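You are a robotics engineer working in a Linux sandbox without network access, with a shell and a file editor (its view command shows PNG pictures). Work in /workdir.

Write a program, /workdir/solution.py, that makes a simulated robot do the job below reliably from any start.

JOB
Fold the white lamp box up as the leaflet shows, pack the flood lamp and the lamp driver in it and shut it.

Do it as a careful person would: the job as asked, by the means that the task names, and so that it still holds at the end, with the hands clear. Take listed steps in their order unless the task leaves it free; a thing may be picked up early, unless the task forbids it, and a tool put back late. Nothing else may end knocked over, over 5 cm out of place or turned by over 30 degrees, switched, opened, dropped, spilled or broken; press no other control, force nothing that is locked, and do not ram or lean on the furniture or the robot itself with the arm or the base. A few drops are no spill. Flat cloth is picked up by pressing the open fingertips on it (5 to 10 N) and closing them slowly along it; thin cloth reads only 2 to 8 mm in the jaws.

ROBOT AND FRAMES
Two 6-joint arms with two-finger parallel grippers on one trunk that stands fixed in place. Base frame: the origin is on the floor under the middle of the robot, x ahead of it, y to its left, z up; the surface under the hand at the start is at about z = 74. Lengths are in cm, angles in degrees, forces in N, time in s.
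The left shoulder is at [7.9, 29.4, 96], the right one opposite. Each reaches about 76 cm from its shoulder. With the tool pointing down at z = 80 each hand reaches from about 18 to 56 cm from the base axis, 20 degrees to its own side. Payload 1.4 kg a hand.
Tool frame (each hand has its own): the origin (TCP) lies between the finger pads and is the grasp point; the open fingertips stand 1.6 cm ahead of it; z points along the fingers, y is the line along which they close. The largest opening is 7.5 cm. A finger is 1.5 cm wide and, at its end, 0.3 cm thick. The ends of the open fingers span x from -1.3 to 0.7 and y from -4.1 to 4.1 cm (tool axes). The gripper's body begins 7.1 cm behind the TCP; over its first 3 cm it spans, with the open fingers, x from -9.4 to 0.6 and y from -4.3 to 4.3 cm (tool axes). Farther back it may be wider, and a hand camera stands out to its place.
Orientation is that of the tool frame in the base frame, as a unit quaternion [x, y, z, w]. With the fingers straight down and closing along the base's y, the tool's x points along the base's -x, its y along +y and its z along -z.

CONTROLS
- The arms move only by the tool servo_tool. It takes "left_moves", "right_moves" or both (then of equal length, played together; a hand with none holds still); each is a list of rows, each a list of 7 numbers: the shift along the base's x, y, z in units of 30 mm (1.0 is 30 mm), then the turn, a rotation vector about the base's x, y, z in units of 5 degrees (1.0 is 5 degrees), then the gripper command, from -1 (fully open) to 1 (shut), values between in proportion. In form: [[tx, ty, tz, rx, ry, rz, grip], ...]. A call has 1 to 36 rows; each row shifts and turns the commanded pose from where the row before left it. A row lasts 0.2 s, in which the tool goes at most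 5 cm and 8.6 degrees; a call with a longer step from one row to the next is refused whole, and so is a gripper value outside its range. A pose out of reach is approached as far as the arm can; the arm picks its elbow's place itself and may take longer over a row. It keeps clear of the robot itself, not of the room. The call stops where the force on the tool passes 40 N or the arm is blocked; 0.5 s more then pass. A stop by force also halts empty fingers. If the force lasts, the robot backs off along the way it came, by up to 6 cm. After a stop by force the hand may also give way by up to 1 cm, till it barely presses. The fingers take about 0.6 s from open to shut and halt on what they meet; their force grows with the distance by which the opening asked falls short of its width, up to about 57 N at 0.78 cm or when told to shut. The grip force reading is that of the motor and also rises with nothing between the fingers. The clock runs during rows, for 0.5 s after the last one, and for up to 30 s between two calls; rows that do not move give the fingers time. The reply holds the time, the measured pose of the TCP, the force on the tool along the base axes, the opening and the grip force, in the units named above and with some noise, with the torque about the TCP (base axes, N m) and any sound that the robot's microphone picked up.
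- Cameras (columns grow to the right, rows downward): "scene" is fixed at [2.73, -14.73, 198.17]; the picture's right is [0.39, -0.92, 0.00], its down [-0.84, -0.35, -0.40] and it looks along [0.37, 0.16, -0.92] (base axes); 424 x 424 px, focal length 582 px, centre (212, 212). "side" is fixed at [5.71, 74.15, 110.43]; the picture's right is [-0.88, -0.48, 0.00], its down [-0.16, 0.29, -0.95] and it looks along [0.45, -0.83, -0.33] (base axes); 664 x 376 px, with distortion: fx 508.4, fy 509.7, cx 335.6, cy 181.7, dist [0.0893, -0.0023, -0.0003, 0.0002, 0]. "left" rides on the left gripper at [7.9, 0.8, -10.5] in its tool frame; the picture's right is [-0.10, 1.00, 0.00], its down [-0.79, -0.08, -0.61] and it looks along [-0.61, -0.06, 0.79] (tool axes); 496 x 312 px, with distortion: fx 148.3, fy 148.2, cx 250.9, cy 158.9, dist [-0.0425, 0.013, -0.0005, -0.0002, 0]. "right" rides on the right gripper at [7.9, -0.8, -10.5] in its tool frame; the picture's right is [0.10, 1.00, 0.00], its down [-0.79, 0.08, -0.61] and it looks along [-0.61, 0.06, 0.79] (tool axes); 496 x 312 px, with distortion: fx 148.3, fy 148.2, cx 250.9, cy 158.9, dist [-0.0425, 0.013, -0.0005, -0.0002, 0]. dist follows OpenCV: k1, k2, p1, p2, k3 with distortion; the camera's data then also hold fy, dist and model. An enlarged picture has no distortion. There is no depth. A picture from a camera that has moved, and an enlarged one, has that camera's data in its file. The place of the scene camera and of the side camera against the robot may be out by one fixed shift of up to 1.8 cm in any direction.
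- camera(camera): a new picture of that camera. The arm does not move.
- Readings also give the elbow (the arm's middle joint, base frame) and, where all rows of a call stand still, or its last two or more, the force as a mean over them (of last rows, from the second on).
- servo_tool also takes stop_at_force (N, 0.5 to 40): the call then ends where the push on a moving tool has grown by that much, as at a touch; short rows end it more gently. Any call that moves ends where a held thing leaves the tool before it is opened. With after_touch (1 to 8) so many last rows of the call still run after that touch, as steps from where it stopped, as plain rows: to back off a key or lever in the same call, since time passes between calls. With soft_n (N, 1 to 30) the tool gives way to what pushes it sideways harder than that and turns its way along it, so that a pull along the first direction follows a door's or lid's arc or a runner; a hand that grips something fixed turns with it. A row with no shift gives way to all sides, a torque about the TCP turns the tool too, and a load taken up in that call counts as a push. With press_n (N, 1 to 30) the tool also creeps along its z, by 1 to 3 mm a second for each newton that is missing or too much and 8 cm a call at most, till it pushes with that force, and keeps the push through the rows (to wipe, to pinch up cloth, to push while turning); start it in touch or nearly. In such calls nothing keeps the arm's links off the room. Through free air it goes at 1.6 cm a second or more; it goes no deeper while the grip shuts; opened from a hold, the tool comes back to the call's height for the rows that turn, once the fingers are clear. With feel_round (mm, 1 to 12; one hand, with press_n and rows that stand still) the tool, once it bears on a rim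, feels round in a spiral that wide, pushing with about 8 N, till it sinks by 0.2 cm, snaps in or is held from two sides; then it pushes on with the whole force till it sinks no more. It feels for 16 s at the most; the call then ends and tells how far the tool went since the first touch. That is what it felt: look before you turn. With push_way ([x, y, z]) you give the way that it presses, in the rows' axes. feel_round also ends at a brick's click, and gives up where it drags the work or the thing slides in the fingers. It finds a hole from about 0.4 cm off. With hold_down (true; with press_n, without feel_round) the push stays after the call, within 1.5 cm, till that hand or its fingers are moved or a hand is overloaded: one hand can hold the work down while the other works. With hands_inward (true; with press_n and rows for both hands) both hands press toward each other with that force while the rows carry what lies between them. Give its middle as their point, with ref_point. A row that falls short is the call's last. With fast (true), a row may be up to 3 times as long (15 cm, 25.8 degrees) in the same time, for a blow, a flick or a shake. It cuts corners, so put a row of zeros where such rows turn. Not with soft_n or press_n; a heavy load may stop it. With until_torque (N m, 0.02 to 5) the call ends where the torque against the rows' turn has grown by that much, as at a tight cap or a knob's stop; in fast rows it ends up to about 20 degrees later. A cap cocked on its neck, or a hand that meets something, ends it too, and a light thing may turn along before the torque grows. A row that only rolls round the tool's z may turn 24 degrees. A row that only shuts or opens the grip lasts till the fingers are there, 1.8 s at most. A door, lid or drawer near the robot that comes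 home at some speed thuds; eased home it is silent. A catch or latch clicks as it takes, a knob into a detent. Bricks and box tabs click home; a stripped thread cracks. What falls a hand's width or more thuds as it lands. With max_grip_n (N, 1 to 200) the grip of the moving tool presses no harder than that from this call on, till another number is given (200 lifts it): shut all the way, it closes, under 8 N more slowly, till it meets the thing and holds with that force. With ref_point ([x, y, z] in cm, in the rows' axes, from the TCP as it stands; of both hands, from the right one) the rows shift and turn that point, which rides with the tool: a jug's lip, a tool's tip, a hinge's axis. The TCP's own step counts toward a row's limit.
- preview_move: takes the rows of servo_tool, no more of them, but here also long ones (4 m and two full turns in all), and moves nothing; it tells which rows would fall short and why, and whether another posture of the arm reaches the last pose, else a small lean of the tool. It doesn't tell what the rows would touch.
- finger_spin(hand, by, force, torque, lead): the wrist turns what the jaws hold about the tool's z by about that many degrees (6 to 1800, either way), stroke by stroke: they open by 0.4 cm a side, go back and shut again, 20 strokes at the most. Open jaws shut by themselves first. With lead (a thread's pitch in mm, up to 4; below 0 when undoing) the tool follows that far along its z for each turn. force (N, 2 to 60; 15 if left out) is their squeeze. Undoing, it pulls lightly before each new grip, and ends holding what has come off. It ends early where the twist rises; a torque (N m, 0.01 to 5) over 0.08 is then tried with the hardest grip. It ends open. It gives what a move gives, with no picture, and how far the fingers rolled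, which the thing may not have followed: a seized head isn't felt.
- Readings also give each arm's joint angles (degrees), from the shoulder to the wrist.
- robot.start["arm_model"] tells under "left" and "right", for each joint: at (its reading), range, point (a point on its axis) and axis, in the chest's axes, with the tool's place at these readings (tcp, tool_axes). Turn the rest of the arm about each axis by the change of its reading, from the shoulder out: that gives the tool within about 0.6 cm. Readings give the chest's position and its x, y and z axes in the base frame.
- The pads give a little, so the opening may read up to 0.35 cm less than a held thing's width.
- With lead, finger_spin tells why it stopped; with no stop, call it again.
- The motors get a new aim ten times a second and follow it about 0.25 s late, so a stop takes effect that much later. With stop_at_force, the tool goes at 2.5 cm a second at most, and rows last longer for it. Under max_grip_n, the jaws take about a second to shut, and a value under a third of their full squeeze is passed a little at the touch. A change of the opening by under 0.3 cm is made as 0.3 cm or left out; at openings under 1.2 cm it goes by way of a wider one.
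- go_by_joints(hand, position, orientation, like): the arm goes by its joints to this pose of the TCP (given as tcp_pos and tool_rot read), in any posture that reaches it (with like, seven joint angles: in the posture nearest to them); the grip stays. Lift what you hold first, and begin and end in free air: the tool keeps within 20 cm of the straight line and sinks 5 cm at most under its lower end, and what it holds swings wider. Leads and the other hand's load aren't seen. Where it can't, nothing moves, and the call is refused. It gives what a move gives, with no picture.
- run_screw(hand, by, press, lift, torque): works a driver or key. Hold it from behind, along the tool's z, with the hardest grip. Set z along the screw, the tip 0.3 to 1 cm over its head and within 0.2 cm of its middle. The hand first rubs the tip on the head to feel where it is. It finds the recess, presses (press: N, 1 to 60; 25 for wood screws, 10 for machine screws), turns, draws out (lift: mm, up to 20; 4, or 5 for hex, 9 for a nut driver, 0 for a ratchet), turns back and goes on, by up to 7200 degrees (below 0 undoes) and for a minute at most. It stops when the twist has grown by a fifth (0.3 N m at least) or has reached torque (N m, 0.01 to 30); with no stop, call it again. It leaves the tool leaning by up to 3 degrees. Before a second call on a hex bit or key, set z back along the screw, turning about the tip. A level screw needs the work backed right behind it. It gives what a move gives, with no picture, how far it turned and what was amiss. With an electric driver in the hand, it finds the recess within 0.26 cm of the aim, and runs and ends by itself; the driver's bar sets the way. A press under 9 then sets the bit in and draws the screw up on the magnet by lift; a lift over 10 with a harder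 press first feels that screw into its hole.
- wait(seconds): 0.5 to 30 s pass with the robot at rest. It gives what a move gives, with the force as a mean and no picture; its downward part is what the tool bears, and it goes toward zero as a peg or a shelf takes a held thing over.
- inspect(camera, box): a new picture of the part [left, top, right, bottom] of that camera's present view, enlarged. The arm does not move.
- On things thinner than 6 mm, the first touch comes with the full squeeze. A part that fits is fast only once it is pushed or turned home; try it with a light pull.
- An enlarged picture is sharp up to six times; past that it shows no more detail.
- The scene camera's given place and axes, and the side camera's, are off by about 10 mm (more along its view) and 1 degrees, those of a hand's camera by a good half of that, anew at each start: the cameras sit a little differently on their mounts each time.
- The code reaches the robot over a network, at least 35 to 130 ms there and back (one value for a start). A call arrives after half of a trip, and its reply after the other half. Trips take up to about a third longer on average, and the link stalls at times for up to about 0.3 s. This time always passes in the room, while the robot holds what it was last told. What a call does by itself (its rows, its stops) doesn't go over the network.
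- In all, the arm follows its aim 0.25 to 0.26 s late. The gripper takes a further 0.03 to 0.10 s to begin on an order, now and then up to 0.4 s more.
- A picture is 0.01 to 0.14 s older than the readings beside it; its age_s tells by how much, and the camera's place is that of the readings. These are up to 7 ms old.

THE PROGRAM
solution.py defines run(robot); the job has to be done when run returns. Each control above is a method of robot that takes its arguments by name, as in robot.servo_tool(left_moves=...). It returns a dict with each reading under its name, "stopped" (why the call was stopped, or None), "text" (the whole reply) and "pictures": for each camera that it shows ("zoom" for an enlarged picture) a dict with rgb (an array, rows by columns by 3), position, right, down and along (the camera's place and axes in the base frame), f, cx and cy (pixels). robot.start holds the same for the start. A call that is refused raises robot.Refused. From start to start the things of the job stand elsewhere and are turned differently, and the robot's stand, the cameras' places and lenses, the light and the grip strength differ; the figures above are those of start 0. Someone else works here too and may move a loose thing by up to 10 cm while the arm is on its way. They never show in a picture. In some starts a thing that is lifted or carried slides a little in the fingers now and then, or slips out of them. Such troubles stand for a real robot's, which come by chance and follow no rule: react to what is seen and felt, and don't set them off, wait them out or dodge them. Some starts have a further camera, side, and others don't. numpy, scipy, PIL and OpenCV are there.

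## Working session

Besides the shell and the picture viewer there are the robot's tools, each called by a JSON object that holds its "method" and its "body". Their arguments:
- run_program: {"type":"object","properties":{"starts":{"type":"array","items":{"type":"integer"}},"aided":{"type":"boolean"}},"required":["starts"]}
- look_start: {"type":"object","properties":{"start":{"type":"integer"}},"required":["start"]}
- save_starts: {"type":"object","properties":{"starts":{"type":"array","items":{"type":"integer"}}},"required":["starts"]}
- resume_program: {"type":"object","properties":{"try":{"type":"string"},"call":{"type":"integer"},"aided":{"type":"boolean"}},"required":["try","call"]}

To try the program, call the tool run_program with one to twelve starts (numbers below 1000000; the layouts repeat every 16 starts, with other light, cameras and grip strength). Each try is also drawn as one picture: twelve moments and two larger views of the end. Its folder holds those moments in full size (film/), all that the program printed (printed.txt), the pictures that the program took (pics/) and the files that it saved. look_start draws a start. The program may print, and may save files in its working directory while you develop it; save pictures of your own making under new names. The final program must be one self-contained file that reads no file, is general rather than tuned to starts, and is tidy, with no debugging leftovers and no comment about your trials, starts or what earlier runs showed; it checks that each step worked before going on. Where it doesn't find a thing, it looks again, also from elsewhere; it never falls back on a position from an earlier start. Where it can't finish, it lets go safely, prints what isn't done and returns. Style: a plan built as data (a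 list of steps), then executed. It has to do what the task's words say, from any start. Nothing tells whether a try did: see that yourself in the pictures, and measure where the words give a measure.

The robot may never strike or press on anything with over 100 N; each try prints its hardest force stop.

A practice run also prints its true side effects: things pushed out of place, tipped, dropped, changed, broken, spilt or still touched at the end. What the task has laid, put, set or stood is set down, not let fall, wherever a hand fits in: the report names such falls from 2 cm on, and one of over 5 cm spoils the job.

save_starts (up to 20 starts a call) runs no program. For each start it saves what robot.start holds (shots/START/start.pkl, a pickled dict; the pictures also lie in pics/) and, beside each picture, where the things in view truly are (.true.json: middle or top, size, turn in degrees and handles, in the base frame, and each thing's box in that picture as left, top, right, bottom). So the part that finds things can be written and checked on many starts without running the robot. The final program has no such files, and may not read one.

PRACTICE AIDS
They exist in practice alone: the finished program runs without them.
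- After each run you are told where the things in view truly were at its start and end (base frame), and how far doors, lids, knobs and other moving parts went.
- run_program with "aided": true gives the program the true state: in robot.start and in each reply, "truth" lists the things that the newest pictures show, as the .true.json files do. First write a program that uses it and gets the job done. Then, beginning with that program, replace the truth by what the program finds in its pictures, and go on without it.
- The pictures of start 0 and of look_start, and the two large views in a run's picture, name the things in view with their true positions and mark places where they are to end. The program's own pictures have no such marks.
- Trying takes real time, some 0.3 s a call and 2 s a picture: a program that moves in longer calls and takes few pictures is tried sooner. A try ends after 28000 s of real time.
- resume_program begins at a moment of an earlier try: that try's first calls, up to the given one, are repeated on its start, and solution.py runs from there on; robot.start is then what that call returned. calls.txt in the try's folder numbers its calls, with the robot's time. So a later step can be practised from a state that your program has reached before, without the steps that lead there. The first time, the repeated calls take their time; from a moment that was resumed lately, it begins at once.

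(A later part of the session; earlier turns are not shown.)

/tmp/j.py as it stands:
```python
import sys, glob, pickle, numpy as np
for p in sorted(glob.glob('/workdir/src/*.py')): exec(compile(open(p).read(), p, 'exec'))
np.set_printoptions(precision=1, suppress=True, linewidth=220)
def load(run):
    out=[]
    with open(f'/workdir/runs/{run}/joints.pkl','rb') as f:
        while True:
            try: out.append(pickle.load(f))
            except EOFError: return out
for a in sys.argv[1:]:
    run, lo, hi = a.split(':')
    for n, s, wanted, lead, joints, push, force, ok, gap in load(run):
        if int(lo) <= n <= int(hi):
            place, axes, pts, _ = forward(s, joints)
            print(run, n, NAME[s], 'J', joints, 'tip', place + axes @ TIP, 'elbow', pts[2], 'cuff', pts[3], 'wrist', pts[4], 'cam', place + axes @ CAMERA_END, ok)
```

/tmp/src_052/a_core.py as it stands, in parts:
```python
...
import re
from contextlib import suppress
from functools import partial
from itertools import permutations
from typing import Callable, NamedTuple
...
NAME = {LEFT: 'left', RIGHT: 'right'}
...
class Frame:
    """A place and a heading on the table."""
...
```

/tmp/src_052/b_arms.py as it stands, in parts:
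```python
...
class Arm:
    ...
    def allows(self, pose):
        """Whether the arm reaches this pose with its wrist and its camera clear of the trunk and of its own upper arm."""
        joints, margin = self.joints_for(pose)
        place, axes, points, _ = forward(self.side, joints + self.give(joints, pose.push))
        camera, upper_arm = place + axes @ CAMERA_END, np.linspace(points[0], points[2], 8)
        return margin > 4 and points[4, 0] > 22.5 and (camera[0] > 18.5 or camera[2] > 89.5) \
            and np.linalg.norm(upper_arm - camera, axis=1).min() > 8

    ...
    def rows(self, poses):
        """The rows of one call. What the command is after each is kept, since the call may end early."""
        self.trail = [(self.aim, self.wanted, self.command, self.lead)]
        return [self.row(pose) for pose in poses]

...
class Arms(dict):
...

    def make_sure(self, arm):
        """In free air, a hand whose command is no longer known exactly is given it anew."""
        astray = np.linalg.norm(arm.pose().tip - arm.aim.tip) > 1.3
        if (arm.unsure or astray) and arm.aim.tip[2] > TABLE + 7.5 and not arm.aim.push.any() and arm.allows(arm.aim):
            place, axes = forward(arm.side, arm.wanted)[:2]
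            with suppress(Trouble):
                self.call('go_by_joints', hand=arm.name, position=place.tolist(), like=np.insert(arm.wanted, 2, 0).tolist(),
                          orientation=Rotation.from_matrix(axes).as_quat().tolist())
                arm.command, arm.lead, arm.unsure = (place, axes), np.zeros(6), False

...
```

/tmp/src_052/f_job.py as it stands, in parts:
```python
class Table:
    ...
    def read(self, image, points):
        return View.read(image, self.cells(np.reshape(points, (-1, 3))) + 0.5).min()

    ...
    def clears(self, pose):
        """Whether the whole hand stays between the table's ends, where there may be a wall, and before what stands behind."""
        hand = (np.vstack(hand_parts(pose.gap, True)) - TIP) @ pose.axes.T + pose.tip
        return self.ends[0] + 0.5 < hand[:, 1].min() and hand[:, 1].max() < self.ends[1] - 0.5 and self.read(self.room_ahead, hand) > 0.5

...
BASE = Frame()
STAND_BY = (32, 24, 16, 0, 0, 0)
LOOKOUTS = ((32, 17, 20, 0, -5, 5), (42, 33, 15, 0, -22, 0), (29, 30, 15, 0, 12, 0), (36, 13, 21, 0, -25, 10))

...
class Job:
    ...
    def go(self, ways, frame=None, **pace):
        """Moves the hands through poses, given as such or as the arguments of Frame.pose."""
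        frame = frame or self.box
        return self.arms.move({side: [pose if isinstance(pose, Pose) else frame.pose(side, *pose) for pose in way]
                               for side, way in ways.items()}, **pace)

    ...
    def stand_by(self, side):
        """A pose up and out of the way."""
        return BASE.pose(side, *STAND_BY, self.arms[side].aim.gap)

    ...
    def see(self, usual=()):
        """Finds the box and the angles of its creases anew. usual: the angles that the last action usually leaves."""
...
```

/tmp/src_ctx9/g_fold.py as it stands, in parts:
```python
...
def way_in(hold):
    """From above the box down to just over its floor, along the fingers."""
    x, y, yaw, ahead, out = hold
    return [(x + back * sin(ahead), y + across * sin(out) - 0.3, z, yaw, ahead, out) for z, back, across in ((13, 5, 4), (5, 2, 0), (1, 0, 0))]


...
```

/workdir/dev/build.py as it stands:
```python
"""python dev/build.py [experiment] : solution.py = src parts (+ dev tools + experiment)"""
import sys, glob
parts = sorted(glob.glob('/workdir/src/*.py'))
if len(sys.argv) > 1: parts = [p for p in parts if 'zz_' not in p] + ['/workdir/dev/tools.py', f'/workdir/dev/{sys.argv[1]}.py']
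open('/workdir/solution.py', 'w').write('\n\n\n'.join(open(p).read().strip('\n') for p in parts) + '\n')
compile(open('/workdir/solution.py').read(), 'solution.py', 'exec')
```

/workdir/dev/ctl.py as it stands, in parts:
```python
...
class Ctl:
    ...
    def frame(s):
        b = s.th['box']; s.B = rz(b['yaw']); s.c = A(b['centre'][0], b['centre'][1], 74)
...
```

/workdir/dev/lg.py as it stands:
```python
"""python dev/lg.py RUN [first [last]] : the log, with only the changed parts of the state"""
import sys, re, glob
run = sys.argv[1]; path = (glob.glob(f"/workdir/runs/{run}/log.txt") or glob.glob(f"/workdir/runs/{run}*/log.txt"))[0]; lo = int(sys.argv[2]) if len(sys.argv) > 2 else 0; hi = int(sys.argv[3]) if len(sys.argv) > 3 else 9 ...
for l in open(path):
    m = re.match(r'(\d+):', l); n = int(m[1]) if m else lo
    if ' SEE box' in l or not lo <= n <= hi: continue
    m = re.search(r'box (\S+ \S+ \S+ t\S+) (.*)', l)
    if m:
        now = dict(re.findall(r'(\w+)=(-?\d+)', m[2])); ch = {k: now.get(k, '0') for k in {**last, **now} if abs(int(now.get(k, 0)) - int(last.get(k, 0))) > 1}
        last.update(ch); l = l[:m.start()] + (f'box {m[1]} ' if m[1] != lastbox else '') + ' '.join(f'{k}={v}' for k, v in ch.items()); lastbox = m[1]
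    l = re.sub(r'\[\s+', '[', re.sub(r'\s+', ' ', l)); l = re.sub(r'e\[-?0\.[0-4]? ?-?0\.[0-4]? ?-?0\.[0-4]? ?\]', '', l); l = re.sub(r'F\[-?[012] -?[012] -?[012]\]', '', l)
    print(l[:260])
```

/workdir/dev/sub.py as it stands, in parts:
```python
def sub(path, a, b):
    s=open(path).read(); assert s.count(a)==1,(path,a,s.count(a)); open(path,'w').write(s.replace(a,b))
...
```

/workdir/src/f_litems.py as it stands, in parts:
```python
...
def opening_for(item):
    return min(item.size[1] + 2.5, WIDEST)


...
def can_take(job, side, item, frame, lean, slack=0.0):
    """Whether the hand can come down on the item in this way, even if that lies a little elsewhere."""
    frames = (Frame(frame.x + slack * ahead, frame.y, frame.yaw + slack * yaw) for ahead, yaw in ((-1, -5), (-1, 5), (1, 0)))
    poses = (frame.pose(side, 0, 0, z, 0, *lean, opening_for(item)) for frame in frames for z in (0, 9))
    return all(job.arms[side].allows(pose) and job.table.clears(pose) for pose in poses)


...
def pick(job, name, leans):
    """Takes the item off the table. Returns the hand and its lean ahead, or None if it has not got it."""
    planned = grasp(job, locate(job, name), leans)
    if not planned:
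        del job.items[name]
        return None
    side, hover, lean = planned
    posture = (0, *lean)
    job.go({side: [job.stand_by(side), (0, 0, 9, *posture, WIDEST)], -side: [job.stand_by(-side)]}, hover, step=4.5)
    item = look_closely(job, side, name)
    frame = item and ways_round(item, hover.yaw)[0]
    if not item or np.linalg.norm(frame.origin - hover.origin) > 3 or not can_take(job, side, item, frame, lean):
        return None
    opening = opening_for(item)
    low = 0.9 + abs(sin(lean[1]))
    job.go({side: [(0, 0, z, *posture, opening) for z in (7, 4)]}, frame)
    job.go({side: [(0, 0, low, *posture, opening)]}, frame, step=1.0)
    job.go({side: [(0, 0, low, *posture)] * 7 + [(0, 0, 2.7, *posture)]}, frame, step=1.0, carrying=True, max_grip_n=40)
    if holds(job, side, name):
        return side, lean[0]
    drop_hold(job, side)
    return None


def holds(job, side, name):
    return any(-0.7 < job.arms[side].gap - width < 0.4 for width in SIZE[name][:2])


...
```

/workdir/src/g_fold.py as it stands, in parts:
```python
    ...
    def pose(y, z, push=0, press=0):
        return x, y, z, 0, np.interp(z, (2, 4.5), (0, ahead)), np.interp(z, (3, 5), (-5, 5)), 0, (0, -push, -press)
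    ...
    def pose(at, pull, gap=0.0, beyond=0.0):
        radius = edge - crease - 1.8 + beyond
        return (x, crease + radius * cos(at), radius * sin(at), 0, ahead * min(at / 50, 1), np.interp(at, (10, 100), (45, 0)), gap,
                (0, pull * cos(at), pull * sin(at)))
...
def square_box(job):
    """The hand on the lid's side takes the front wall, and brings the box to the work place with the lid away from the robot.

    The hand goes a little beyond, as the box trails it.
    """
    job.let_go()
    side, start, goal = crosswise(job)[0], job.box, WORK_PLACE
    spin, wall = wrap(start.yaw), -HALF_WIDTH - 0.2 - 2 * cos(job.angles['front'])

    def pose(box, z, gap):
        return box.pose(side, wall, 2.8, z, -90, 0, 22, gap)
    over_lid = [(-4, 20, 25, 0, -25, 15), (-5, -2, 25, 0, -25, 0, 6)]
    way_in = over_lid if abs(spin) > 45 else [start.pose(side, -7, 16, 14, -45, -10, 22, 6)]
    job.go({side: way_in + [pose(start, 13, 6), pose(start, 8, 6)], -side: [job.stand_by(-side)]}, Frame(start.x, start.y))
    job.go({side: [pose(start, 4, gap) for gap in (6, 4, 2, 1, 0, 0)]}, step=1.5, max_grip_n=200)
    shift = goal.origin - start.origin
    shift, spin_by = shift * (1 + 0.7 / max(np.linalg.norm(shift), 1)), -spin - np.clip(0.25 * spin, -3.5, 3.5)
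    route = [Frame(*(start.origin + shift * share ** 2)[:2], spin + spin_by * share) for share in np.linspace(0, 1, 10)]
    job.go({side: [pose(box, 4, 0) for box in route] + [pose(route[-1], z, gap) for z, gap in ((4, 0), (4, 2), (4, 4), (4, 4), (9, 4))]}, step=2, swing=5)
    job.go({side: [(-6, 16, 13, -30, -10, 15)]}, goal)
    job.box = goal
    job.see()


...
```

```bash
cd /workdir; cat dev/ev.py; python dev/ev.py '05[0-3]_*' | cut -c1-260 | head -90
```

```text
"""python dev/ev.py GLOB... : shortfalls, blocks and force stops, by step"""
import sys, glob, re, collections
ev=collections.defaultdict(list)
for g in sys.argv[1:]:
  for d in sorted(glob.glob('/workdir/runs/'+g)):
    step=''
    for l in open(d+'/log.txt'):
        if ' DO ' in l: step=l.split(' DO ')[1].strip()[:34]
        if 'TEXT' in l:
            n=l.split(':')[0]; tag=d.split('/')[-1].replace('_start','_')+':'+n
            m=re.search(r'(left|right) hand out of reach.*?\(row \d+: (.*?); short by ([\d.]+) cm and ([\d.]+)', l)
            if m: ev[step, m[1][0]+' '+m[2][-22:]].append((float(m[3]), tag))
            elif 'leant' in l or 'blocked' in l: ev[step,'LEANT/BLOCKED'].append((0,tag))
            elif '40 N' in l: ev[step,'40N '+re.search(r'\((\w+) hand', l)[1]].append((0,tag))
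for k,v in sorted(ev.items(), key=lambda kv:int(kv[0][0].split()[0])):
    best={}
    for a,t in v:
        r=t.split(':')[0]
        if a>=best.get(r,(0,''))[0]: best[r]=(a,t)
    print(f'{k[0]:35s}{k[1]:25s}', *[f'{t}' + (f'={a}' if a else '') for a,t in sorted(best.values(), reverse=True)[:7]], f'({len(best)})')
1 set the lamp driver aside        r (1 is at the shoulder)  052_85:31=4.4 051_69:26=1.2 (2)
2 set the flood lamp aside         l  meet the robot's body  053_108:94=5.1 051_76:43=0.8 (2)
2 set the flood lamp aside         l (1 is at the shoulder)  051_76:50 (1)
3 lay the flat box crosswise       40N left                  053_103:38 052_87:47 (2)
3 lay the flat box crosswise       l  meet the robot's body  052_92:52=1.2 053_120:28=0.8 (2)
4 lift the end of the lid          40N left                  051_71:54 (1)
5 raise the back wall              40N left                  051_71:76 (1)
5 raise the back wall              l uld meet the other arm  052_84:67=2.1 (1)
8 set the box square before the ro l  meet the robot's body  051_75:97=0.7 053_123:95=0.4 (2)
8 set the box square before the ro l uld meet the other arm  053_104:99=5.5 052_84:97=1.7 (2)
8 set the box square before the ro r  meet the robot's body  052_90:84=0.6 (1)
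11 fold the right back ear in      LEANT/BLOCKED             052_92:129 052_90:111 052_88:120 051_74:128 (4)
14 set the back wall upright       LEANT/BLOCKED             051_75:150 (1)
16 raise the right side wall       40N left                  053_120:149 053_111:141 053_107:159 053_103:168 053_101:147 052_89:140 051_78:181 (10)
17 crease the top of the right sid r  meet the robot's body  051_69:162=0.6 (1)
18 roll the right side wall over t r  meet the robot's body  051_65:167=1.1 051_64:185=0.7 (2)
23 raise the left side wall        40N right                 053_120:190 053_109:194 053_106:185 053_103:212 052_94:210 052_92:213 052_90:201 (9)
25 roll the left side wall over th l  meet the robot's body  051_69:230=2.0 051_79:199=1.2 051_78:240=0.9 051_65:215=0.9 051_64:228=0.6 (5)
29 fold the left wing in           l (1 is at the shoulder)  051_75:278=1.4 (1)
```

```bash
cd /workdir; python dev/lg.py 052_start85 15 60 | cut -c1-330; python /tmp/j.py 052_start85:20:40; grep -h "fall short" runs/037_start10/printed.txt runs/003_start0/printed.txt | cut -c1-330 | head -20
```

```text
15:11s blank (38.9,-17.1,44.4) true (37.8,-17.8,43.0) edge 23.0 goal (35.0,-4.0,88.0) 8 {'fl': ('(41.6,30.6,80.9)', [41.4, 29.4, 75.2]), 'ld': ('(56.1,-48.5,73.0)', [54.8, -50.3, 74.9])} 
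15:11s DO 1 set the lamp driver aside 
16:16s r[-9.9 -34.3 8.9]F[-4 0 -1] l[23.7 34.4 16.1] box 37.8 -17.8 43 t0 
19:18s r[-10.4 -35.4 3.2]e[-0.5 0.2 -0.8] 
20:19s r[-10.1 -35.8 1.2]F[-1 1 3] 
21:22s r[-10. -35.8 2.5] 
22:24s TEXT right hand out of reach, approached as far as the arm can: row 7 (row 7: joint 4 at its end (1 is at the shoulder); short by 0.5 cm and 4.0 degrees) 
23:25s TEXT right hand out of reach, approached as far as the arm can: row 1 (row 1: joint 4 at its end (1 is at the shoulder); short by 1.2 cm and 7.0 degrees) 
24:26s TEXT right hand out of reach, approached as far as the arm can: row 1 (row 1: joint 4 at its end (1 is at the shoulder); short by 1.7 cm and 10.0 degrees) 
25:28s r[-11.6 -19.4 1.7]e[0.2 -0.1 -1. ] 
26:28s r[-11.5 -19.6 2.3]e[0.5 -0.1 -0.5] 
27:30s r[-11.7 -19.4 1.3]e[0.2 -0.1 0.5]F[-2 0 5] 
28:32s TEXT right hand out of reach, approached as far as the arm can: row 7 (row 7: joint 4 at its end (1 is at the shoulder); short by 0.9 cm and 0.0 degrees) 
29:33s r[-12.5 -18.4 4. ]e[-0.8 0. 0.2] 
30:34s TEXT right hand out of reach, approached as far as the arm can: row 1 (row 1: joint 4 at its end (1 is at the shoulder); short by 3.3 cm and 1.0 degrees) 
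31:34s TEXT right hand out of reach, approached as far as the arm can: row 1 (row 1: joint 4 at its end (1 is at the shoulder); short by 4.4 cm and 1.0 degrees) 
31:34s r[-12.9 -17.9 6.4] 
31:34s DO 3 lay the flat box crosswise 
32:38s l[22.5 10. 0.4]e[-0.8 0.2 -0.6] r[-8. -14.3 1.4]e[-1. -0.2 0.4] 
33:40s l[22.8 9.5 -0.2]F[2 0 13] r[-7.4 -14.8 0.1]F[-1 -3 13] 
34:44s l[21. 8. -0.1]e[-0.7 -0.3 -0.1]F[-1 8 6] r[-5.3 -13.2 -0.2]e[0.1 0.5 -0.2]F[0 -4 2] box 37.9 -17.4 43 t0 
35:50s l[17.2 32.2 0.1]e[0.7 0.1 0.1] r[11.7 -1.4 -0.1]F[1 -3 5] box 34.6 -4.1 85 t0 
36:52s l[17.7 33.8 8.3] r[11.2 -3.5 8.8]e[-0.1 -0.2 1. ] box 34.4 -4.1 85 t0 
38:56s l[19.9 24. 12.1] r[1.5 5.7 12. ] 
40:56s CP after 3 
40:56s DO 4 lift the end of the lid 
41:58s r[1.5 0.1 7. ] l[29.2 0.2 9.2] 
42:60s r[1.5 0.3 0.9] 
43:62s r[1.3 0.1 -0.2]F[0 1 15] 
45:62s SAW (35.2,-3.3,86.1) err -0.1 0.1 0.6 0.001/0.92 
46:64s l[28.4 0.2 1. ] 
47:66s l[28.2 0.1 -0.3]F[0 1 11] 
48:70s l[26.4 -0.1 -0.2]e[0.1 -0.9 -0.2]F[-1 12 4] 
49:73s l[23.1 -0.1 5.1]e[0.2 0.6 0.6]F[-2 2 3] box 34.4 -4.2 85 t0 tuck=68
50:74s l[29.7 0. 4.9] tuck=31
52:74s SAW (35.1,-3.4,86.0) err -0.2 0.1 0.5 0.002/0.85 
52:74s DO 5 raise the back wall 
53:77s l[24.5 0.4 2.3] 
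54:80s l[24. 0.1 2.5]e[-0.1 -0.6 0.2] tuck=43
55:86s l[17. -0.4 16.4]e[0.5 0.4 0.1] box 34.4 -3.6 85 t0 tuck=16 back=50 lid=3
56:88s l[18.8 -0.5 20.3]e[0.5 -0.1 0.7] tuck=4 back=43 lid=0
58:88s SAW (35.2,-2.9,86.6) err -0.1 -0.0 1.1 0.001/0.83 
58:88s DO 6 raise the front wall 
59:93s r[-8.4 -0.3 9.1] 
60:96s l[1.8 -0.2 5.6] r[-15.1 -2.2 9.1] 
052_start85 20 right J [-10.   66.2  60.1  46.2 114.3 -86. ] tip [ 55.3 -50.4  75. ] elbow [ 31.7 -34.5 106.7] cuff [ 54.7 -38.6  97. ] wrist [ 55.7 -38.8  89.7] cam [ 52.2 -51.9  91.4] True
052_start85 21 right J [-10.   64.5  60.   48.  114.1 -86.1] tip [ 55.3 -50.3  76.3] elbow [ 31.4 -34.5 107.4] cuff [ 54.7 -38.5  98.4] wrist [ 55.6 -38.7  91.1] cam [ 52.2 -51.9  92.7] True
052_start85 25 right J [-10.9  73.9  42.5  86.5  95.7  -7.8] tip [ 42.9 -39.6  76.1] elbow [ 32.9 -35.2 103.3] cuff [ 57.  -39.9  97.9] wrist [ 54.2 -39.3  91. ] cam [ 40.6 -38.9  92.6] True
052_start85 26 right J [-11.   72.6  43.   86.3  95.8  -7.8] tip [ 43.2 -39.7  76.7] elbow [ 32.7 -35.2 103.9] cuff [ 56.9 -39.9  98.7] wrist [ 54.2 -39.4  91.9] cam [ 40.6 -38.9  93.2] True
052_start85 27 right J [-11.   74.2  42.7  85.9  95.8  -7.6] tip [ 42.9 -39.6  75.7] elbow [ 32.9 -35.2 103.2] cuff [ 57.  -39.9  97.5] wrist [ 54.2 -39.4  90.6] cam [ 40.6 -38.9  92.3] True
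052_start85 29 right J [-11.1  68.7  48.   87.3  95.9  -7.7] tip [ 41.7 -39.5  78.5] elbow [ 32.1 -35.1 105.6] cuff [ 56.2 -39.9 100. ] wrist [ 53.3 -39.3  93.2] cam [ 39.7 -38.8  95.1] True
052_start85 31 right J [-11.2  63.7  52.2  87.5  96.   -7.8] tip [ 41.  -39.4  80.8] elbow [ 31.2 -35.  107.7] cuff [ 55.4 -39.7 102.4] wrist [ 52.5 -39.2  95.6] cam [ 38.9 -38.7  97.4] False
052_start85 32 left J [30.3 53.7 76.1 37.6 97.9 49.9] tip [47.8  4.7 74.6] elbow [ 26.1  18.3 111.6] cuff [ 45.7   6.9 100.6] wrist [47.1  6.  93.3] cam [36.2  1.5 86.3] True
052_start85 32 right J [-4.  46.6 89.7 48.1 94.6  6. ] tip [ 41.9 -33.5  75.4] elbow [ 27.1 -31.5 114.1] cuff [ 48.3 -33.  100.6] wrist [ 47.8 -32.9  93.2] cam [ 34.5 -30.9  90.2] True
052_start85 33 left J [30.2 54.4 76.4 35.3 98.  49.8] tip [48.3  4.4 74. ] elbow [ 26.3  18.2 111.4] cuff [45.7  6.9 99.9] wrist [47.2  6.  92.7] cam [36.5  1.3 85.5] True
052_start85 33 right J [-4.  48.2 89.8 45.  94.4  6.2] tip [ 42.7 -33.5  74. ] elbow [ 27.6 -31.5 113.6] cuff [ 48.4 -33.   99.4] wrist [ 48.  -32.9  92. ] cam [ 34.9 -30.9  88.7] True
052_start85 34 left J [32.2 56.9 70.8 39.3 96.9 52. ] tip [47.9  2.1 74.3] elbow [ 26.4  17.1 110.4] cuff [ 45.9   4.9 100.1] wrist [47.3  4.  92.9] cam [36.4 -0.7 86.1] True
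052_start85 34 right J [-0.9 47.9 90.1 44.3 93.2  9. ] tip [ 43.  -30.9  74.1] elbow [ 27.6 -30.4 113.7] cuff [ 48.4 -30.7  99.5] wrist [ 48.1 -30.7  92.1] cam [ 35.  -28.6  88.6] True
052_start85 35 left J [ 31.1  16.  144.8  13.6 105.8  95.1] tip [28.6 17.2 74.2] elbow [ 13.9  25.2 121.4] cuff [ 25.7  18.1 100.2] wrist [26.3 17.8 92.9] cam [21.9  6.9 85.7] True
052_start85 35 right J [26.3 65.9 54.2 60.9 93.2 -7.2] tip [ 47.5 -11.3  74.2] elbow [ 29.4 -18.4 106.8] cuff [51.1 -7.7 99.7] wrist [51.  -7.8 92.3] cam [ 40.  -15.3  88.7] True
052_start85 36 left J [ 29.2  -3.9 141.5  35.4 106.   92.7] tip [27.8 18.8 82.4] elbow [  6.2  29.9 122.3] cuff [ 24.5  19.7 108.3] wrist [ 25.3  19.3 100.9] cam [21.   8.4 93.7] True
052_start85 36 right J [24.1 60.2 44.6 75.4 93.6 -9.7] tip [ 48.5 -13.1  83.1] elbow [ 28.8 -19.8 109.1] cuff [ 51.8  -9.6 108.6] wrist [ 51.8  -9.6 101.2] cam [ 40.9 -17.1  97.5] True
052_start85 38 left J [ 20.6  14.9 112.3  38.3  78.5  21.1] tip [36.2 13.1 86.3] elbow [ 14.2  26.9 121.5] cuff [ 35.9  18.8 111.5] wrist [ 37.6  18.1 104.3] cam [25.3 17.  98.4] True
052_start85 38 right J [ 22.1  17.1 109.8  43.2  81.2  24.8] tip [ 35.2 -13.1  85.9] elbow [ 15.  -26.3 121.2] cuff [ 36.5 -17.6 111.3] wrist [ 37.7 -17.1 104.1] cam [ 25.  -15.7  99. ] True
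```

```bash
cd /workdir; cp -r src /tmp/src_053; cat > /tmp/ed.py <<'EOF'
exec(open('dev/sub.py').read())
sub('src/a_core.py', "from contextlib import suppress\n", "from contextlib import suppress\nfrom copy import copy\n")
sub('src/b_arms.py', '''    def make_sure(self, arm):''', '''    def reaches(self, side, poses):
        """Asks the robot whether the arm gets through these poses, if the other one is out of the way."""
        text = self.robot.preview_move(**{NAME[side] + '_moves': copy(self[side]).rows(poses)})['text']
        return 'short' not in text or 'other arm' in text

    def make_sure(self, arm):''')
sub('src/f_litems.py', '''    frames = (Frame(frame.x + slack * ahead, frame.y, frame.yaw + slack * yaw) for ahead, yaw in ((-1, -5), (-1, 5), (1, 0)))
    poses = (frame.pose(side, 0, 0, z, 0, *lean, opening_for(item)) for frame in frames for z in (0, 9))
    return all(job.arms[side].allows(pose) and job.table.clears(pose) for pose in poses)
''', '''    frames = (Frame(frame.x + slack * ahead, frame.y, frame.yaw + slack * yaw) for ahead, yaw in ((-1, -5), (-1, 5), (1, 0)))
    poses = [frame.pose(side, 0, 0, z, 0, *lean, opening_for(item)) for frame in frames for z in (9, 6, 3, 0)]
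    return all(job.arms[side].allows(pose) and job.table.clears(pose) for pose in poses) and job.arms.reaches(side, [job.stand_by(side)] + poses)
''')
sub('src/f_litems.py', '''    job.go({side: [(0, 0, z, *posture, opening) for z in (7, 4)]}, frame)
    job.go({side: [(0, 0, low, *posture, opening)]}, frame, step=1.0)
    job.go({side: [(0, 0, low, *posture)] * 7 + [(0, 0, 2.7, *posture)]}, frame, step=1.0, carrying=True, max_grip_n=40)
    if holds(job, side, name):
        return side, lean[0]
''', '''    if job.go({side: [(0, 0, z, *posture, opening) for z in (7, 4)]}, frame):
        job.go({side: [(0, 0, low, *posture, opening)]}, frame, step=1.0)
        job.go({side: [(0, 0, low, *posture)] * 7 + [(0, 0, 2.7, *posture)]}, frame, step=1.0, carrying=True, max_grip_n=40)
        if holds(job, side, name):
            return side, lean[0]
''')
sub('src/g_fold.py', '''    job.go({side: way_in + [pose(start, 13, 6), pose(start, 8, 6)], -side: [job.stand_by(-side)]}, Frame(start.x, start.y))
    job.go({side: [pose(start, 4, gap) for gap in (6, 4, 2, 1, 0, 0)]}, step=1.5, max_grip_n=200)
''', '''    way_in = way_in + [pose(start, 13, 6), pose(start, 8, 6)]
    job.go({side: way_in, -side: [BASE.pose(-side, *FAR_ASIDE)]}, Frame(start.x, start.y))
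    if not job.go({side: [pose(start, 4, gap) for gap in (6, 4, 2, 1, 0, 0)]}, step=1.5, max_grip_n=200):
        job.go({side: way_in[::-1]}, Frame(start.x, start.y))
        job.go({side: [job.stand_by(side)] for side in NAME})
        job.see()
        return
''')
sub('src/f_job.py', "STAND_BY = (32, 24, 16, 0, 0, 0)\n", "STAND_BY, FAR_ASIDE = (32, 24, 16, 0, 0, 0), (34, 34, 16, 0, 0, 0)\n")
EOF
python /tmp/ed.py; cat dev/rp.py | head -80; ls dev
```

```text
"""python dev/rp.py FIRST LAST [case ...] : the plan in the replica"""
exec(open('/workdir/dev/h.py').read())
import mujoco, traceback
L, R = 1, -1
def put_items(g):
    b = g.true()[0]
    for n in SIZE:
        g.r.d.joint(n).qpos[:] = [*(b.to_base([*PACKED_AT[n], .25 + SIZE[n][2] / 2]) / 100), cos(b.yaw / 2), 0, 0, sin(b.yaw / 2)]; g.packed.add(n)
def make(P, first, v=0, side=1):
    if first < 9: return Rig(v, yaw=88 * side, x=35, y=-4 * side, **{**FAR, **P})
    A = {'front': 87, 'back': 89, 'tuck': 4, 'left front ear': -12, 'left back ear': -17, 'right front ear': -12, 'right back ear': -16}
    return Rig(v, yaw=1, x=WX + float(os.environ.get('DX', 0)), y=0, angles=A, **{**FAR, **P})
def drive(g, first, last, out):
    for k, step in list(enumerate(make_plan()))[first:last]:
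        if 'pack' in step.title: put_items(g); continue
        def action(job, step=step):
            if g.v: print('DO', k, step.title)
            out.append(str(k)); step.action(job)
        try: carry_out(g, step._replace(action=action, needs=tuple(n._replace(action=lambda job, n=n: (out.append('(' + n.title[:14] + ')'), n.action(job))) for n in step.needs)))
        except Trouble as t: out.append(f'FAILED {step.title} {t}'); return False
    return True
def trial(a):
    P, first, last, side = a; g = make(P, first, side=side); out = []; drive(g, first, last, out)
    return ' '.join(out) + f' | {g.r.d.time:.0f}s ' + g.state() + ' ' + str([t for t in g.limits if 'LIM' in t][:1])
if __name__ == '__main__':
    first, last = int(sys.argv[1]), int(sys.argv[2]); cases = [int(c) for c in sys.argv[3:]] or range(len(VAR2))
    for c, r in zip(cases, many(trial, [(VAR2[c], first, last, 1 if c % 2 == 0 else -1) for c in cases])): print(c, r)
base.py
build.py
clr.py
cp.py
ctl.py
e1.py
e10.py
e11.py
e12.py
e13.py
e14.py
e15.py
e16.py
e17.py
e18.py
e19.py
e2.py
e20.py
e21.py
e22.py
e23.py
e24.py
e25.py
e26.py
e27.py
e28.py
e29.py
e3.py
e30.py
e31.py
e32.py
e32a.py
e33.py
e4.py
e5.py
e6.py
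e7.py
e8.py
e9.py
ev.py
h.py
kin.py
lg.py
mont.py
pnp.py
rep.py
replay.py
rp.py
steps.py
sub.py
sv.py
tk.py
tk_algo.py
tools.py
top.py
ts.py
vw.py
```

```bash
cd /workdir; cat > /tmp/ed.py <<'EOF'
exec(open('dev/sub.py').read())
sub('src/g_fold.py', "    job.go({side: [(-6, 16, 13, -30, -10, 15)]}, goal)\n", "    job.go({side: [(-6, 16, 13, -30, -10, 15)], -side: [job.stand_by(-side)]}, goal)\n")
EOF
python /tmp/ed.py; python dev/build.py e32; python -c "import ast;ast.parse(open('solution.py').read())"; python -m pyflakes solution.py 2>/dev/null | head
```

```text
(no output)
```

{"method": "run_program", "body": {"starts": [104,108,124,136,140,132,135,127,129,130,133,137], "aided": true}}

```text
start 104: the program ran to its end; ended at 609 s after 300 calls; force stops 0; side effects: sales box lid is still touched; sales box right dust is still touched; picture: runs/054_start104/film.png
truly, at the start (base frame, cm): white lamp box middle [33.7, -17.4, 74.1], turned 57.0 degrees; flood lamp middle [47.3, 19.3, 75.2], turned -116.0 degrees; white lamp box inside top [33.3, -17.2, 74.2], turned 57.0 degrees; lamp driver middle [44.1, -36.4, 74.9], turned 110.0 degrees; red plug middle [37.2, 49.6, 74.6], turned -90.0 degrees; red lead middle [27.9, 51.9, 74.3]; red plug middle [37.2, 54.3, 74.6], turned -90.0 degrees; white lamp box left inner wall middle [23.6, -32.7, 74.1], turned to -0.0 degrees (shut 90.0, open 0.0); white lamp box left wall top middle [25.4, -29.9, 74.1], turned to -0.0 degrees (shut 90.0, open 0.0); white lamp box left outer wall middle [27.2, -27.2, 74.1], turned to -0.0 degrees (shut 90.0, open 0.0); white lamp box left front ear middle [34.5, -30.6, 74.1], turned to -0.0 degrees (shut 90.0, open 0.0); white lamp box left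 back ear middle [21.1, -21.8, 74.1], turned to 0.0 degrees (shut 90.0, open 0.0); white lamp box left lid wing middle [14.5, -16.8, 74.1], turned to 0.0 degrees (shut 90.0, open 0.0); white lamp box right lid wing middle [25.5, 0.0, 74.1], turned to 0.0 degrees (shut 90.0, open 0.0); white lamp box front wall middle [40.5, -21.9, 74.1], turned to 0.0 degrees (shut 90.0, open 0.0)
truly, at the end (base frame, cm): white lamp box middle [38.0, 0.8, 74.1], turned -92.0 degrees; flood lamp middle [38.1, 3.3, 75.4], turned -92.0 degrees; white lamp box inside top [38.4, 0.8, 74.2], turned -92.0 degrees; lamp driver middle [38.0, -3.0, 75.1], turned 178.0 degrees; white lamp box right lid wing middle [42.8, -9.4, 85.4], turned to 0.2 degrees (shut 90.0, open 0.0); white lamp box right wall top middle [37.8, -7.5, 80.3], turned to 94.6 degrees (shut 90.0, open 0.0); white lamp box right back ear middle [40.7, -7.6, 77.1], turned to 89.4 degrees (shut 90.0, open 0.0); white lamp box lid middle [43.1, 0.7, 85.3], turned to 1.3 degrees (shut 90.0, open 0.0); white lamp box right inner wall middle [37.8, -7.3, 77.2], turned to 84.7 degrees (shut 90.0, open 0.0); white lamp box right outer wall middle [37.7, -7.8, 77.2], turned to 89.6 degrees (shut 90.0, open 0.0); white lamp box back wall middle [43.2, 0.7, 77.2], turned to 89.4 degrees (shut 90.0, open 0.0); white lamp box tuck flap middle [40.4, 0.7, 91.2], turned to 69.0 degrees (shut 90.0, open 0.0); white lamp box right front ear middle [34.9, -7.4, 77.0], turned to 89.5 degrees (shut 90.0, open 0.0); white lamp box front wall middle [32.9, 1.0, 77.2], turned to 89.5 degrees (shut 90.0, open 0.0); white lamp box left lid wing middle [41.1, 8.5, 85.3], turned to 88.7 degrees (shut 90.0, open 0.0); white lamp box left wall top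 middle [38.3, 9.2, 80.3], turned to 94.9 degrees (shut 90.0, open 0.0)
truly, parts that move: white lamp box left inner wall turns from 90 (shut) to 0 (open) degrees: -0 at the start, -0.1 to 109.2 on the way, 84.4 at the end; white lamp box left wall top turns from 90 (shut) to 0 (open) degrees: -0 at the start, -0.1 to 100.5 on the way, 94.9 at the end; white lamp box left outer wall turns from 90 (shut) to 0 (open) degrees: -0 at the start, -0 to 90.5 on the way, 89.6 at the end; white lamp box left front ear turns from 90 (shut) to 0 (open) degrees: -0 at the start, -24 to 167.1 on the way, 89.4 at the end; white lamp box left back ear turns from 90 (shut) to 0 (open) degrees: 0 at the start, -31.3 to 169 on the way, 89.5 at the end; white lamp box left lid wing turns from 90 (shut) to 0 (open) degrees: 0 at the start, 0 to 161.4 on the way, 88.7 at the end; white lamp box right lid wing turns from 90 (shut) to 0 (open) degrees: 0 at the start, -0.7 to 1.1 on the way, 0.2 at the end; white lamp box front wall turns from 90 (shut) to 0 (open) degrees: 0 at the start, -0.1 to 151.2 on the way, 89.5 at the end

start 108: the program ran to its end; ended at 84 s after 150 calls; force stops 0; side effects: none; picture: runs/054_start108/film.png
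truly, at the start (base frame, cm): white lamp box middle [27.2, -3.7, 74.1], turned -135.0 degrees; flood lamp middle [20.9, 25.4, 75.2], turned -16.0 degrees; white lamp box inside top [27.5, -4.0, 74.2], turned -135.0 degrees; lamp driver middle [24.5, -43.1, 74.9], turned 148.0 degrees; white lamp box right lid wing middle [31.8, -22.3, 74.1], turned to 0.0 degrees (shut 90.0, open 0.0); white lamp box front wall middle [21.4, 2.0, 74.1], turned to 0.0 degrees (shut 90.0, open 0.0); white lamp box left front ear middle [28.9, 9.5, 74.1], turned to -0.0 degrees (shut 90.0, open 0.0); white lamp box left outer wall middle [35.4, 4.6, 74.1], turned to -0.0 degrees (shut 90.0, open 0.0); white lamp box right back ear middle [25.5, -16.9, 74.1], turned to 0.0 degrees (shut 90.0, open 0.0); white lamp box left wall top middle [37.8, 7.0, 74.1], turned to -0.0 degrees (shut 90.0, open 0.0); white lamp box lid middle [38.8, -15.1, 74.1], turned to -0.0 degrees (shut 90.0, open 0.0); white lamp box tuck flap middle [44.3, -20.6, 74.1], turned to -0.0 degrees (shut 90.0, open 0.0); white lamp box back wall middle [33.1, -9.5, 74.1], turned to -0.0 degrees (shut 90.0, open 0.0); white lamp box left back ear middle [40.4, -1.8, 74.1], turned to 0.0 degrees (shut 90.0, open 0.0); white lamp box left inner wall middle [40.1, 9.3, 74.1], turned to -0.0 degrees (shut 90.0, open 0.0); white lamp box right front ear middle [14.1, -5.6, 74.1], turned to -0.0 degrees (shut 90.0, open 0.0)
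truly, at the end (base frame, cm): white lamp box middle [27.2, -3.7, 74.1], turned -135.0 degrees; flood lamp middle [20.9, 25.4, 75.2], turned -16.0 degrees; white lamp box inside top [27.5, -4.0, 74.2], turned -135.0 degrees; lamp driver middle [42.3, -33.8, 74.9], turned -180.0 degrees; white lamp box right lid wing middle [31.8, -22.3, 74.1], turned to 0.0 degrees (shut 90.0, open 0.0); white lamp box right back ear middle [25.5, -16.9, 74.1], turned to 0.0 degrees (shut 90.0, open 0.0); white lamp box tuck flap middle [44.3, -20.6, 74.1], turned to -0.0 degrees (shut 90.0, open 0.0); white lamp box lid middle [38.8, -15.1, 74.1], turned to -0.0 degrees (shut 90.0, open 0.0); white lamp box right inner wall middle [14.4, -16.7, 74.1], turned to -0.0 degrees (shut 90.0, open 0.0); white lamp box right wall top middle [16.7, -14.4, 74.1], turned to -0.0 degrees (shut 90.0, open 0.0); white lamp box back wall middle [33.1, -9.5, 74.1], turned to -0.0 degrees (shut 90.0, open 0.0); white lamp box right outer wall middle [19.0, -12.0, 74.1], turned to -0.0 degrees (shut 90.0, open 0.0); white lamp box left front ear middle [28.9, 9.5, 74.1], turned to -0.0 degrees (shut 90.0, open 0.0); white lamp box left inner wall middle [40.1, 9.3, 74.1], turned to -0.0 degrees (shut 90.0, open 0.0); red plug middle [32.2, 54.6, 74.6], turned -90.0 degrees; white lamp box left wall top middle [37.8, 7.0, 74.1], turned to -0.0 degrees (shut 90.0, open 0.0)
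truly, parts that move: white lamp box right lid wing turns from 90 (shut) to 0 (open) degrees: 0 at the start, 0 to 0 on the way, 0 at the end; white lamp box front wall turns from 90 (shut) to 0 (open) degrees: 0 at the start, 0 to 0 on the way, 0 at the end; white lamp box left front ear turns from 90 (shut) to 0 (open) degrees: -0 at the start, -0 to -0 on the way, -0 at the end; white lamp box left outer wall turns from 90 (shut) to 0 (open) degrees: -0 at the start, -0 to -0 on the way, -0 at the end; white lamp box right back ear turns from 90 (shut) to 0 (open) degrees: 0 at the start, 0 to 0 on the way, 0 at the end; white lamp box left wall top turns from 90 (shut) to 0 (open) degrees: -0 at the start, -0 to -0 on the way, -0 at the end; white lamp box lid turns from 90 (shut) to 0 (open) degrees: -0 at the start, -0 to -0 on the way, -0 at the end; white lamp box tuck flap turns from 90 (shut) to 0 (open) degrees: -0 at the start, -0 to -0 on the way, -0 at the end

start 124: the program ran to its end; ended at 716 s after 362 calls; force stops 0; side effects: none; picture: runs/054_start124/film.png
truly, at the start (base frame, cm): white lamp box middle [27.2, -3.7, 74.1], turned -135.0 degrees; flood lamp middle [20.9, 25.4, 75.2], turned -16.0 degrees; white lamp box inside top [27.5, -4.0, 74.2], turned -135.0 degrees; lamp driver middle [24.5, -43.1, 74.9], turned 148.0 degrees; white lamp box left front ear middle [28.9, 9.5, 74.1], turned to -0.0 degrees (shut 90.0, open 0.0); white lamp box front wall middle [21.4, 2.0, 74.1], turned to 0.0 degrees (shut 90.0, open 0.0); white lamp box right lid wing middle [31.8, -22.3, 74.1], turned to 0.0 degrees (shut 90.0, open 0.0); white lamp box left outer wall middle [35.4, 4.6, 74.1], turned to -0.0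 degrees (shut 90.0, open 0.0); white lamp box left wall top middle [37.8, 7.0, 74.1], turned to -0.0 degrees (shut 90.0, open 0.0); white lamp box tuck flap middle [44.3, -20.6, 74.1], turned to -0.0 degrees (shut 90.0, open 0.0); white lamp box left inner wall middle [40.1, 9.3, 74.1], turned to -0.0 degrees (shut 90.0, open 0.0); white lamp box lid middle [38.8, -15.1, 74.1], turned to -0.0 degrees (shut 90.0, open 0.0); white lamp box left back ear middle [40.4, -1.8, 74.1], turned to 0.0 degrees (shut 90.0, open 0.0); white lamp box back wall middle [33.1, -9.5, 74.1], turned to -0.0 degrees (shut 90.0, open 0.0); white lamp box right back ear middle [25.5, -16.9, 74.1], turned to 0.0 degrees (shut 90.0, open 0.0); white lamp box right front ear middle [14.1, -5.6, 74.1], turned to -0.0 degrees (shut 90.0, open 0.0)
truly, at the end (base frame, cm): white lamp box middle [40.3, -0.1, 74.1], turned -90.0 degrees; flood lamp middle [39.3, 2.1, 75.4], turned -91.0 degrees; white lamp box inside top [40.7, -0.1, 74.2], turned -90.0 degrees; lamp driver middle [39.8, -3.7, 75.1], turned -177.0 degrees; white lamp box right wall top middle [40.3, -8.4, 80.3], turned to 93.7 degrees (shut 90.0, open 0.0); white lamp box left wall top middle [40.2, 8.3, 80.3], turned to 94.7 degrees (shut 90.0, open 0.0); white lamp box left front ear middle [37.3, 8.3, 77.1], turned to 89.5 degrees (shut 90.0, open 0.0); white lamp box right outer wall middle [40.3, -8.7, 77.2], turned to 89.6 degrees (shut 90.0, open 0.0); white lamp box right lid wing middle [40.3, -7.9, 77.8], turned to 89.1 degrees (shut 90.0, open 0.0); white lamp box left outer wall middle [40.2, 8.5, 77.2], turned to 89.6 degrees (shut 90.0, open 0.0); white lamp box right inner wall middle [40.3, -8.2, 77.2], turned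 to 85.6 degrees (shut 90.0, open 0.0); white lamp box left lid wing middle [40.2, 7.7, 77.8], turned to 89.1 degrees (shut 90.0, open 0.0); white lamp box left inner wall middle [40.2, 8.0, 77.2], turned to 84.6 degrees (shut 90.0, open 0.0); white lamp box right back ear middle [43.1, -8.4, 77.0], turned to 89.5 degrees (shut 90.0, open 0.0); white lamp box left back ear middle [43.0, 8.3, 77.0], turned to 89.5 degrees (shut 90.0, open 0.0); white lamp box lid middle [40.2, -0.1, 80.1], turned to 91.2 degrees (shut 90.0, open 0.0)
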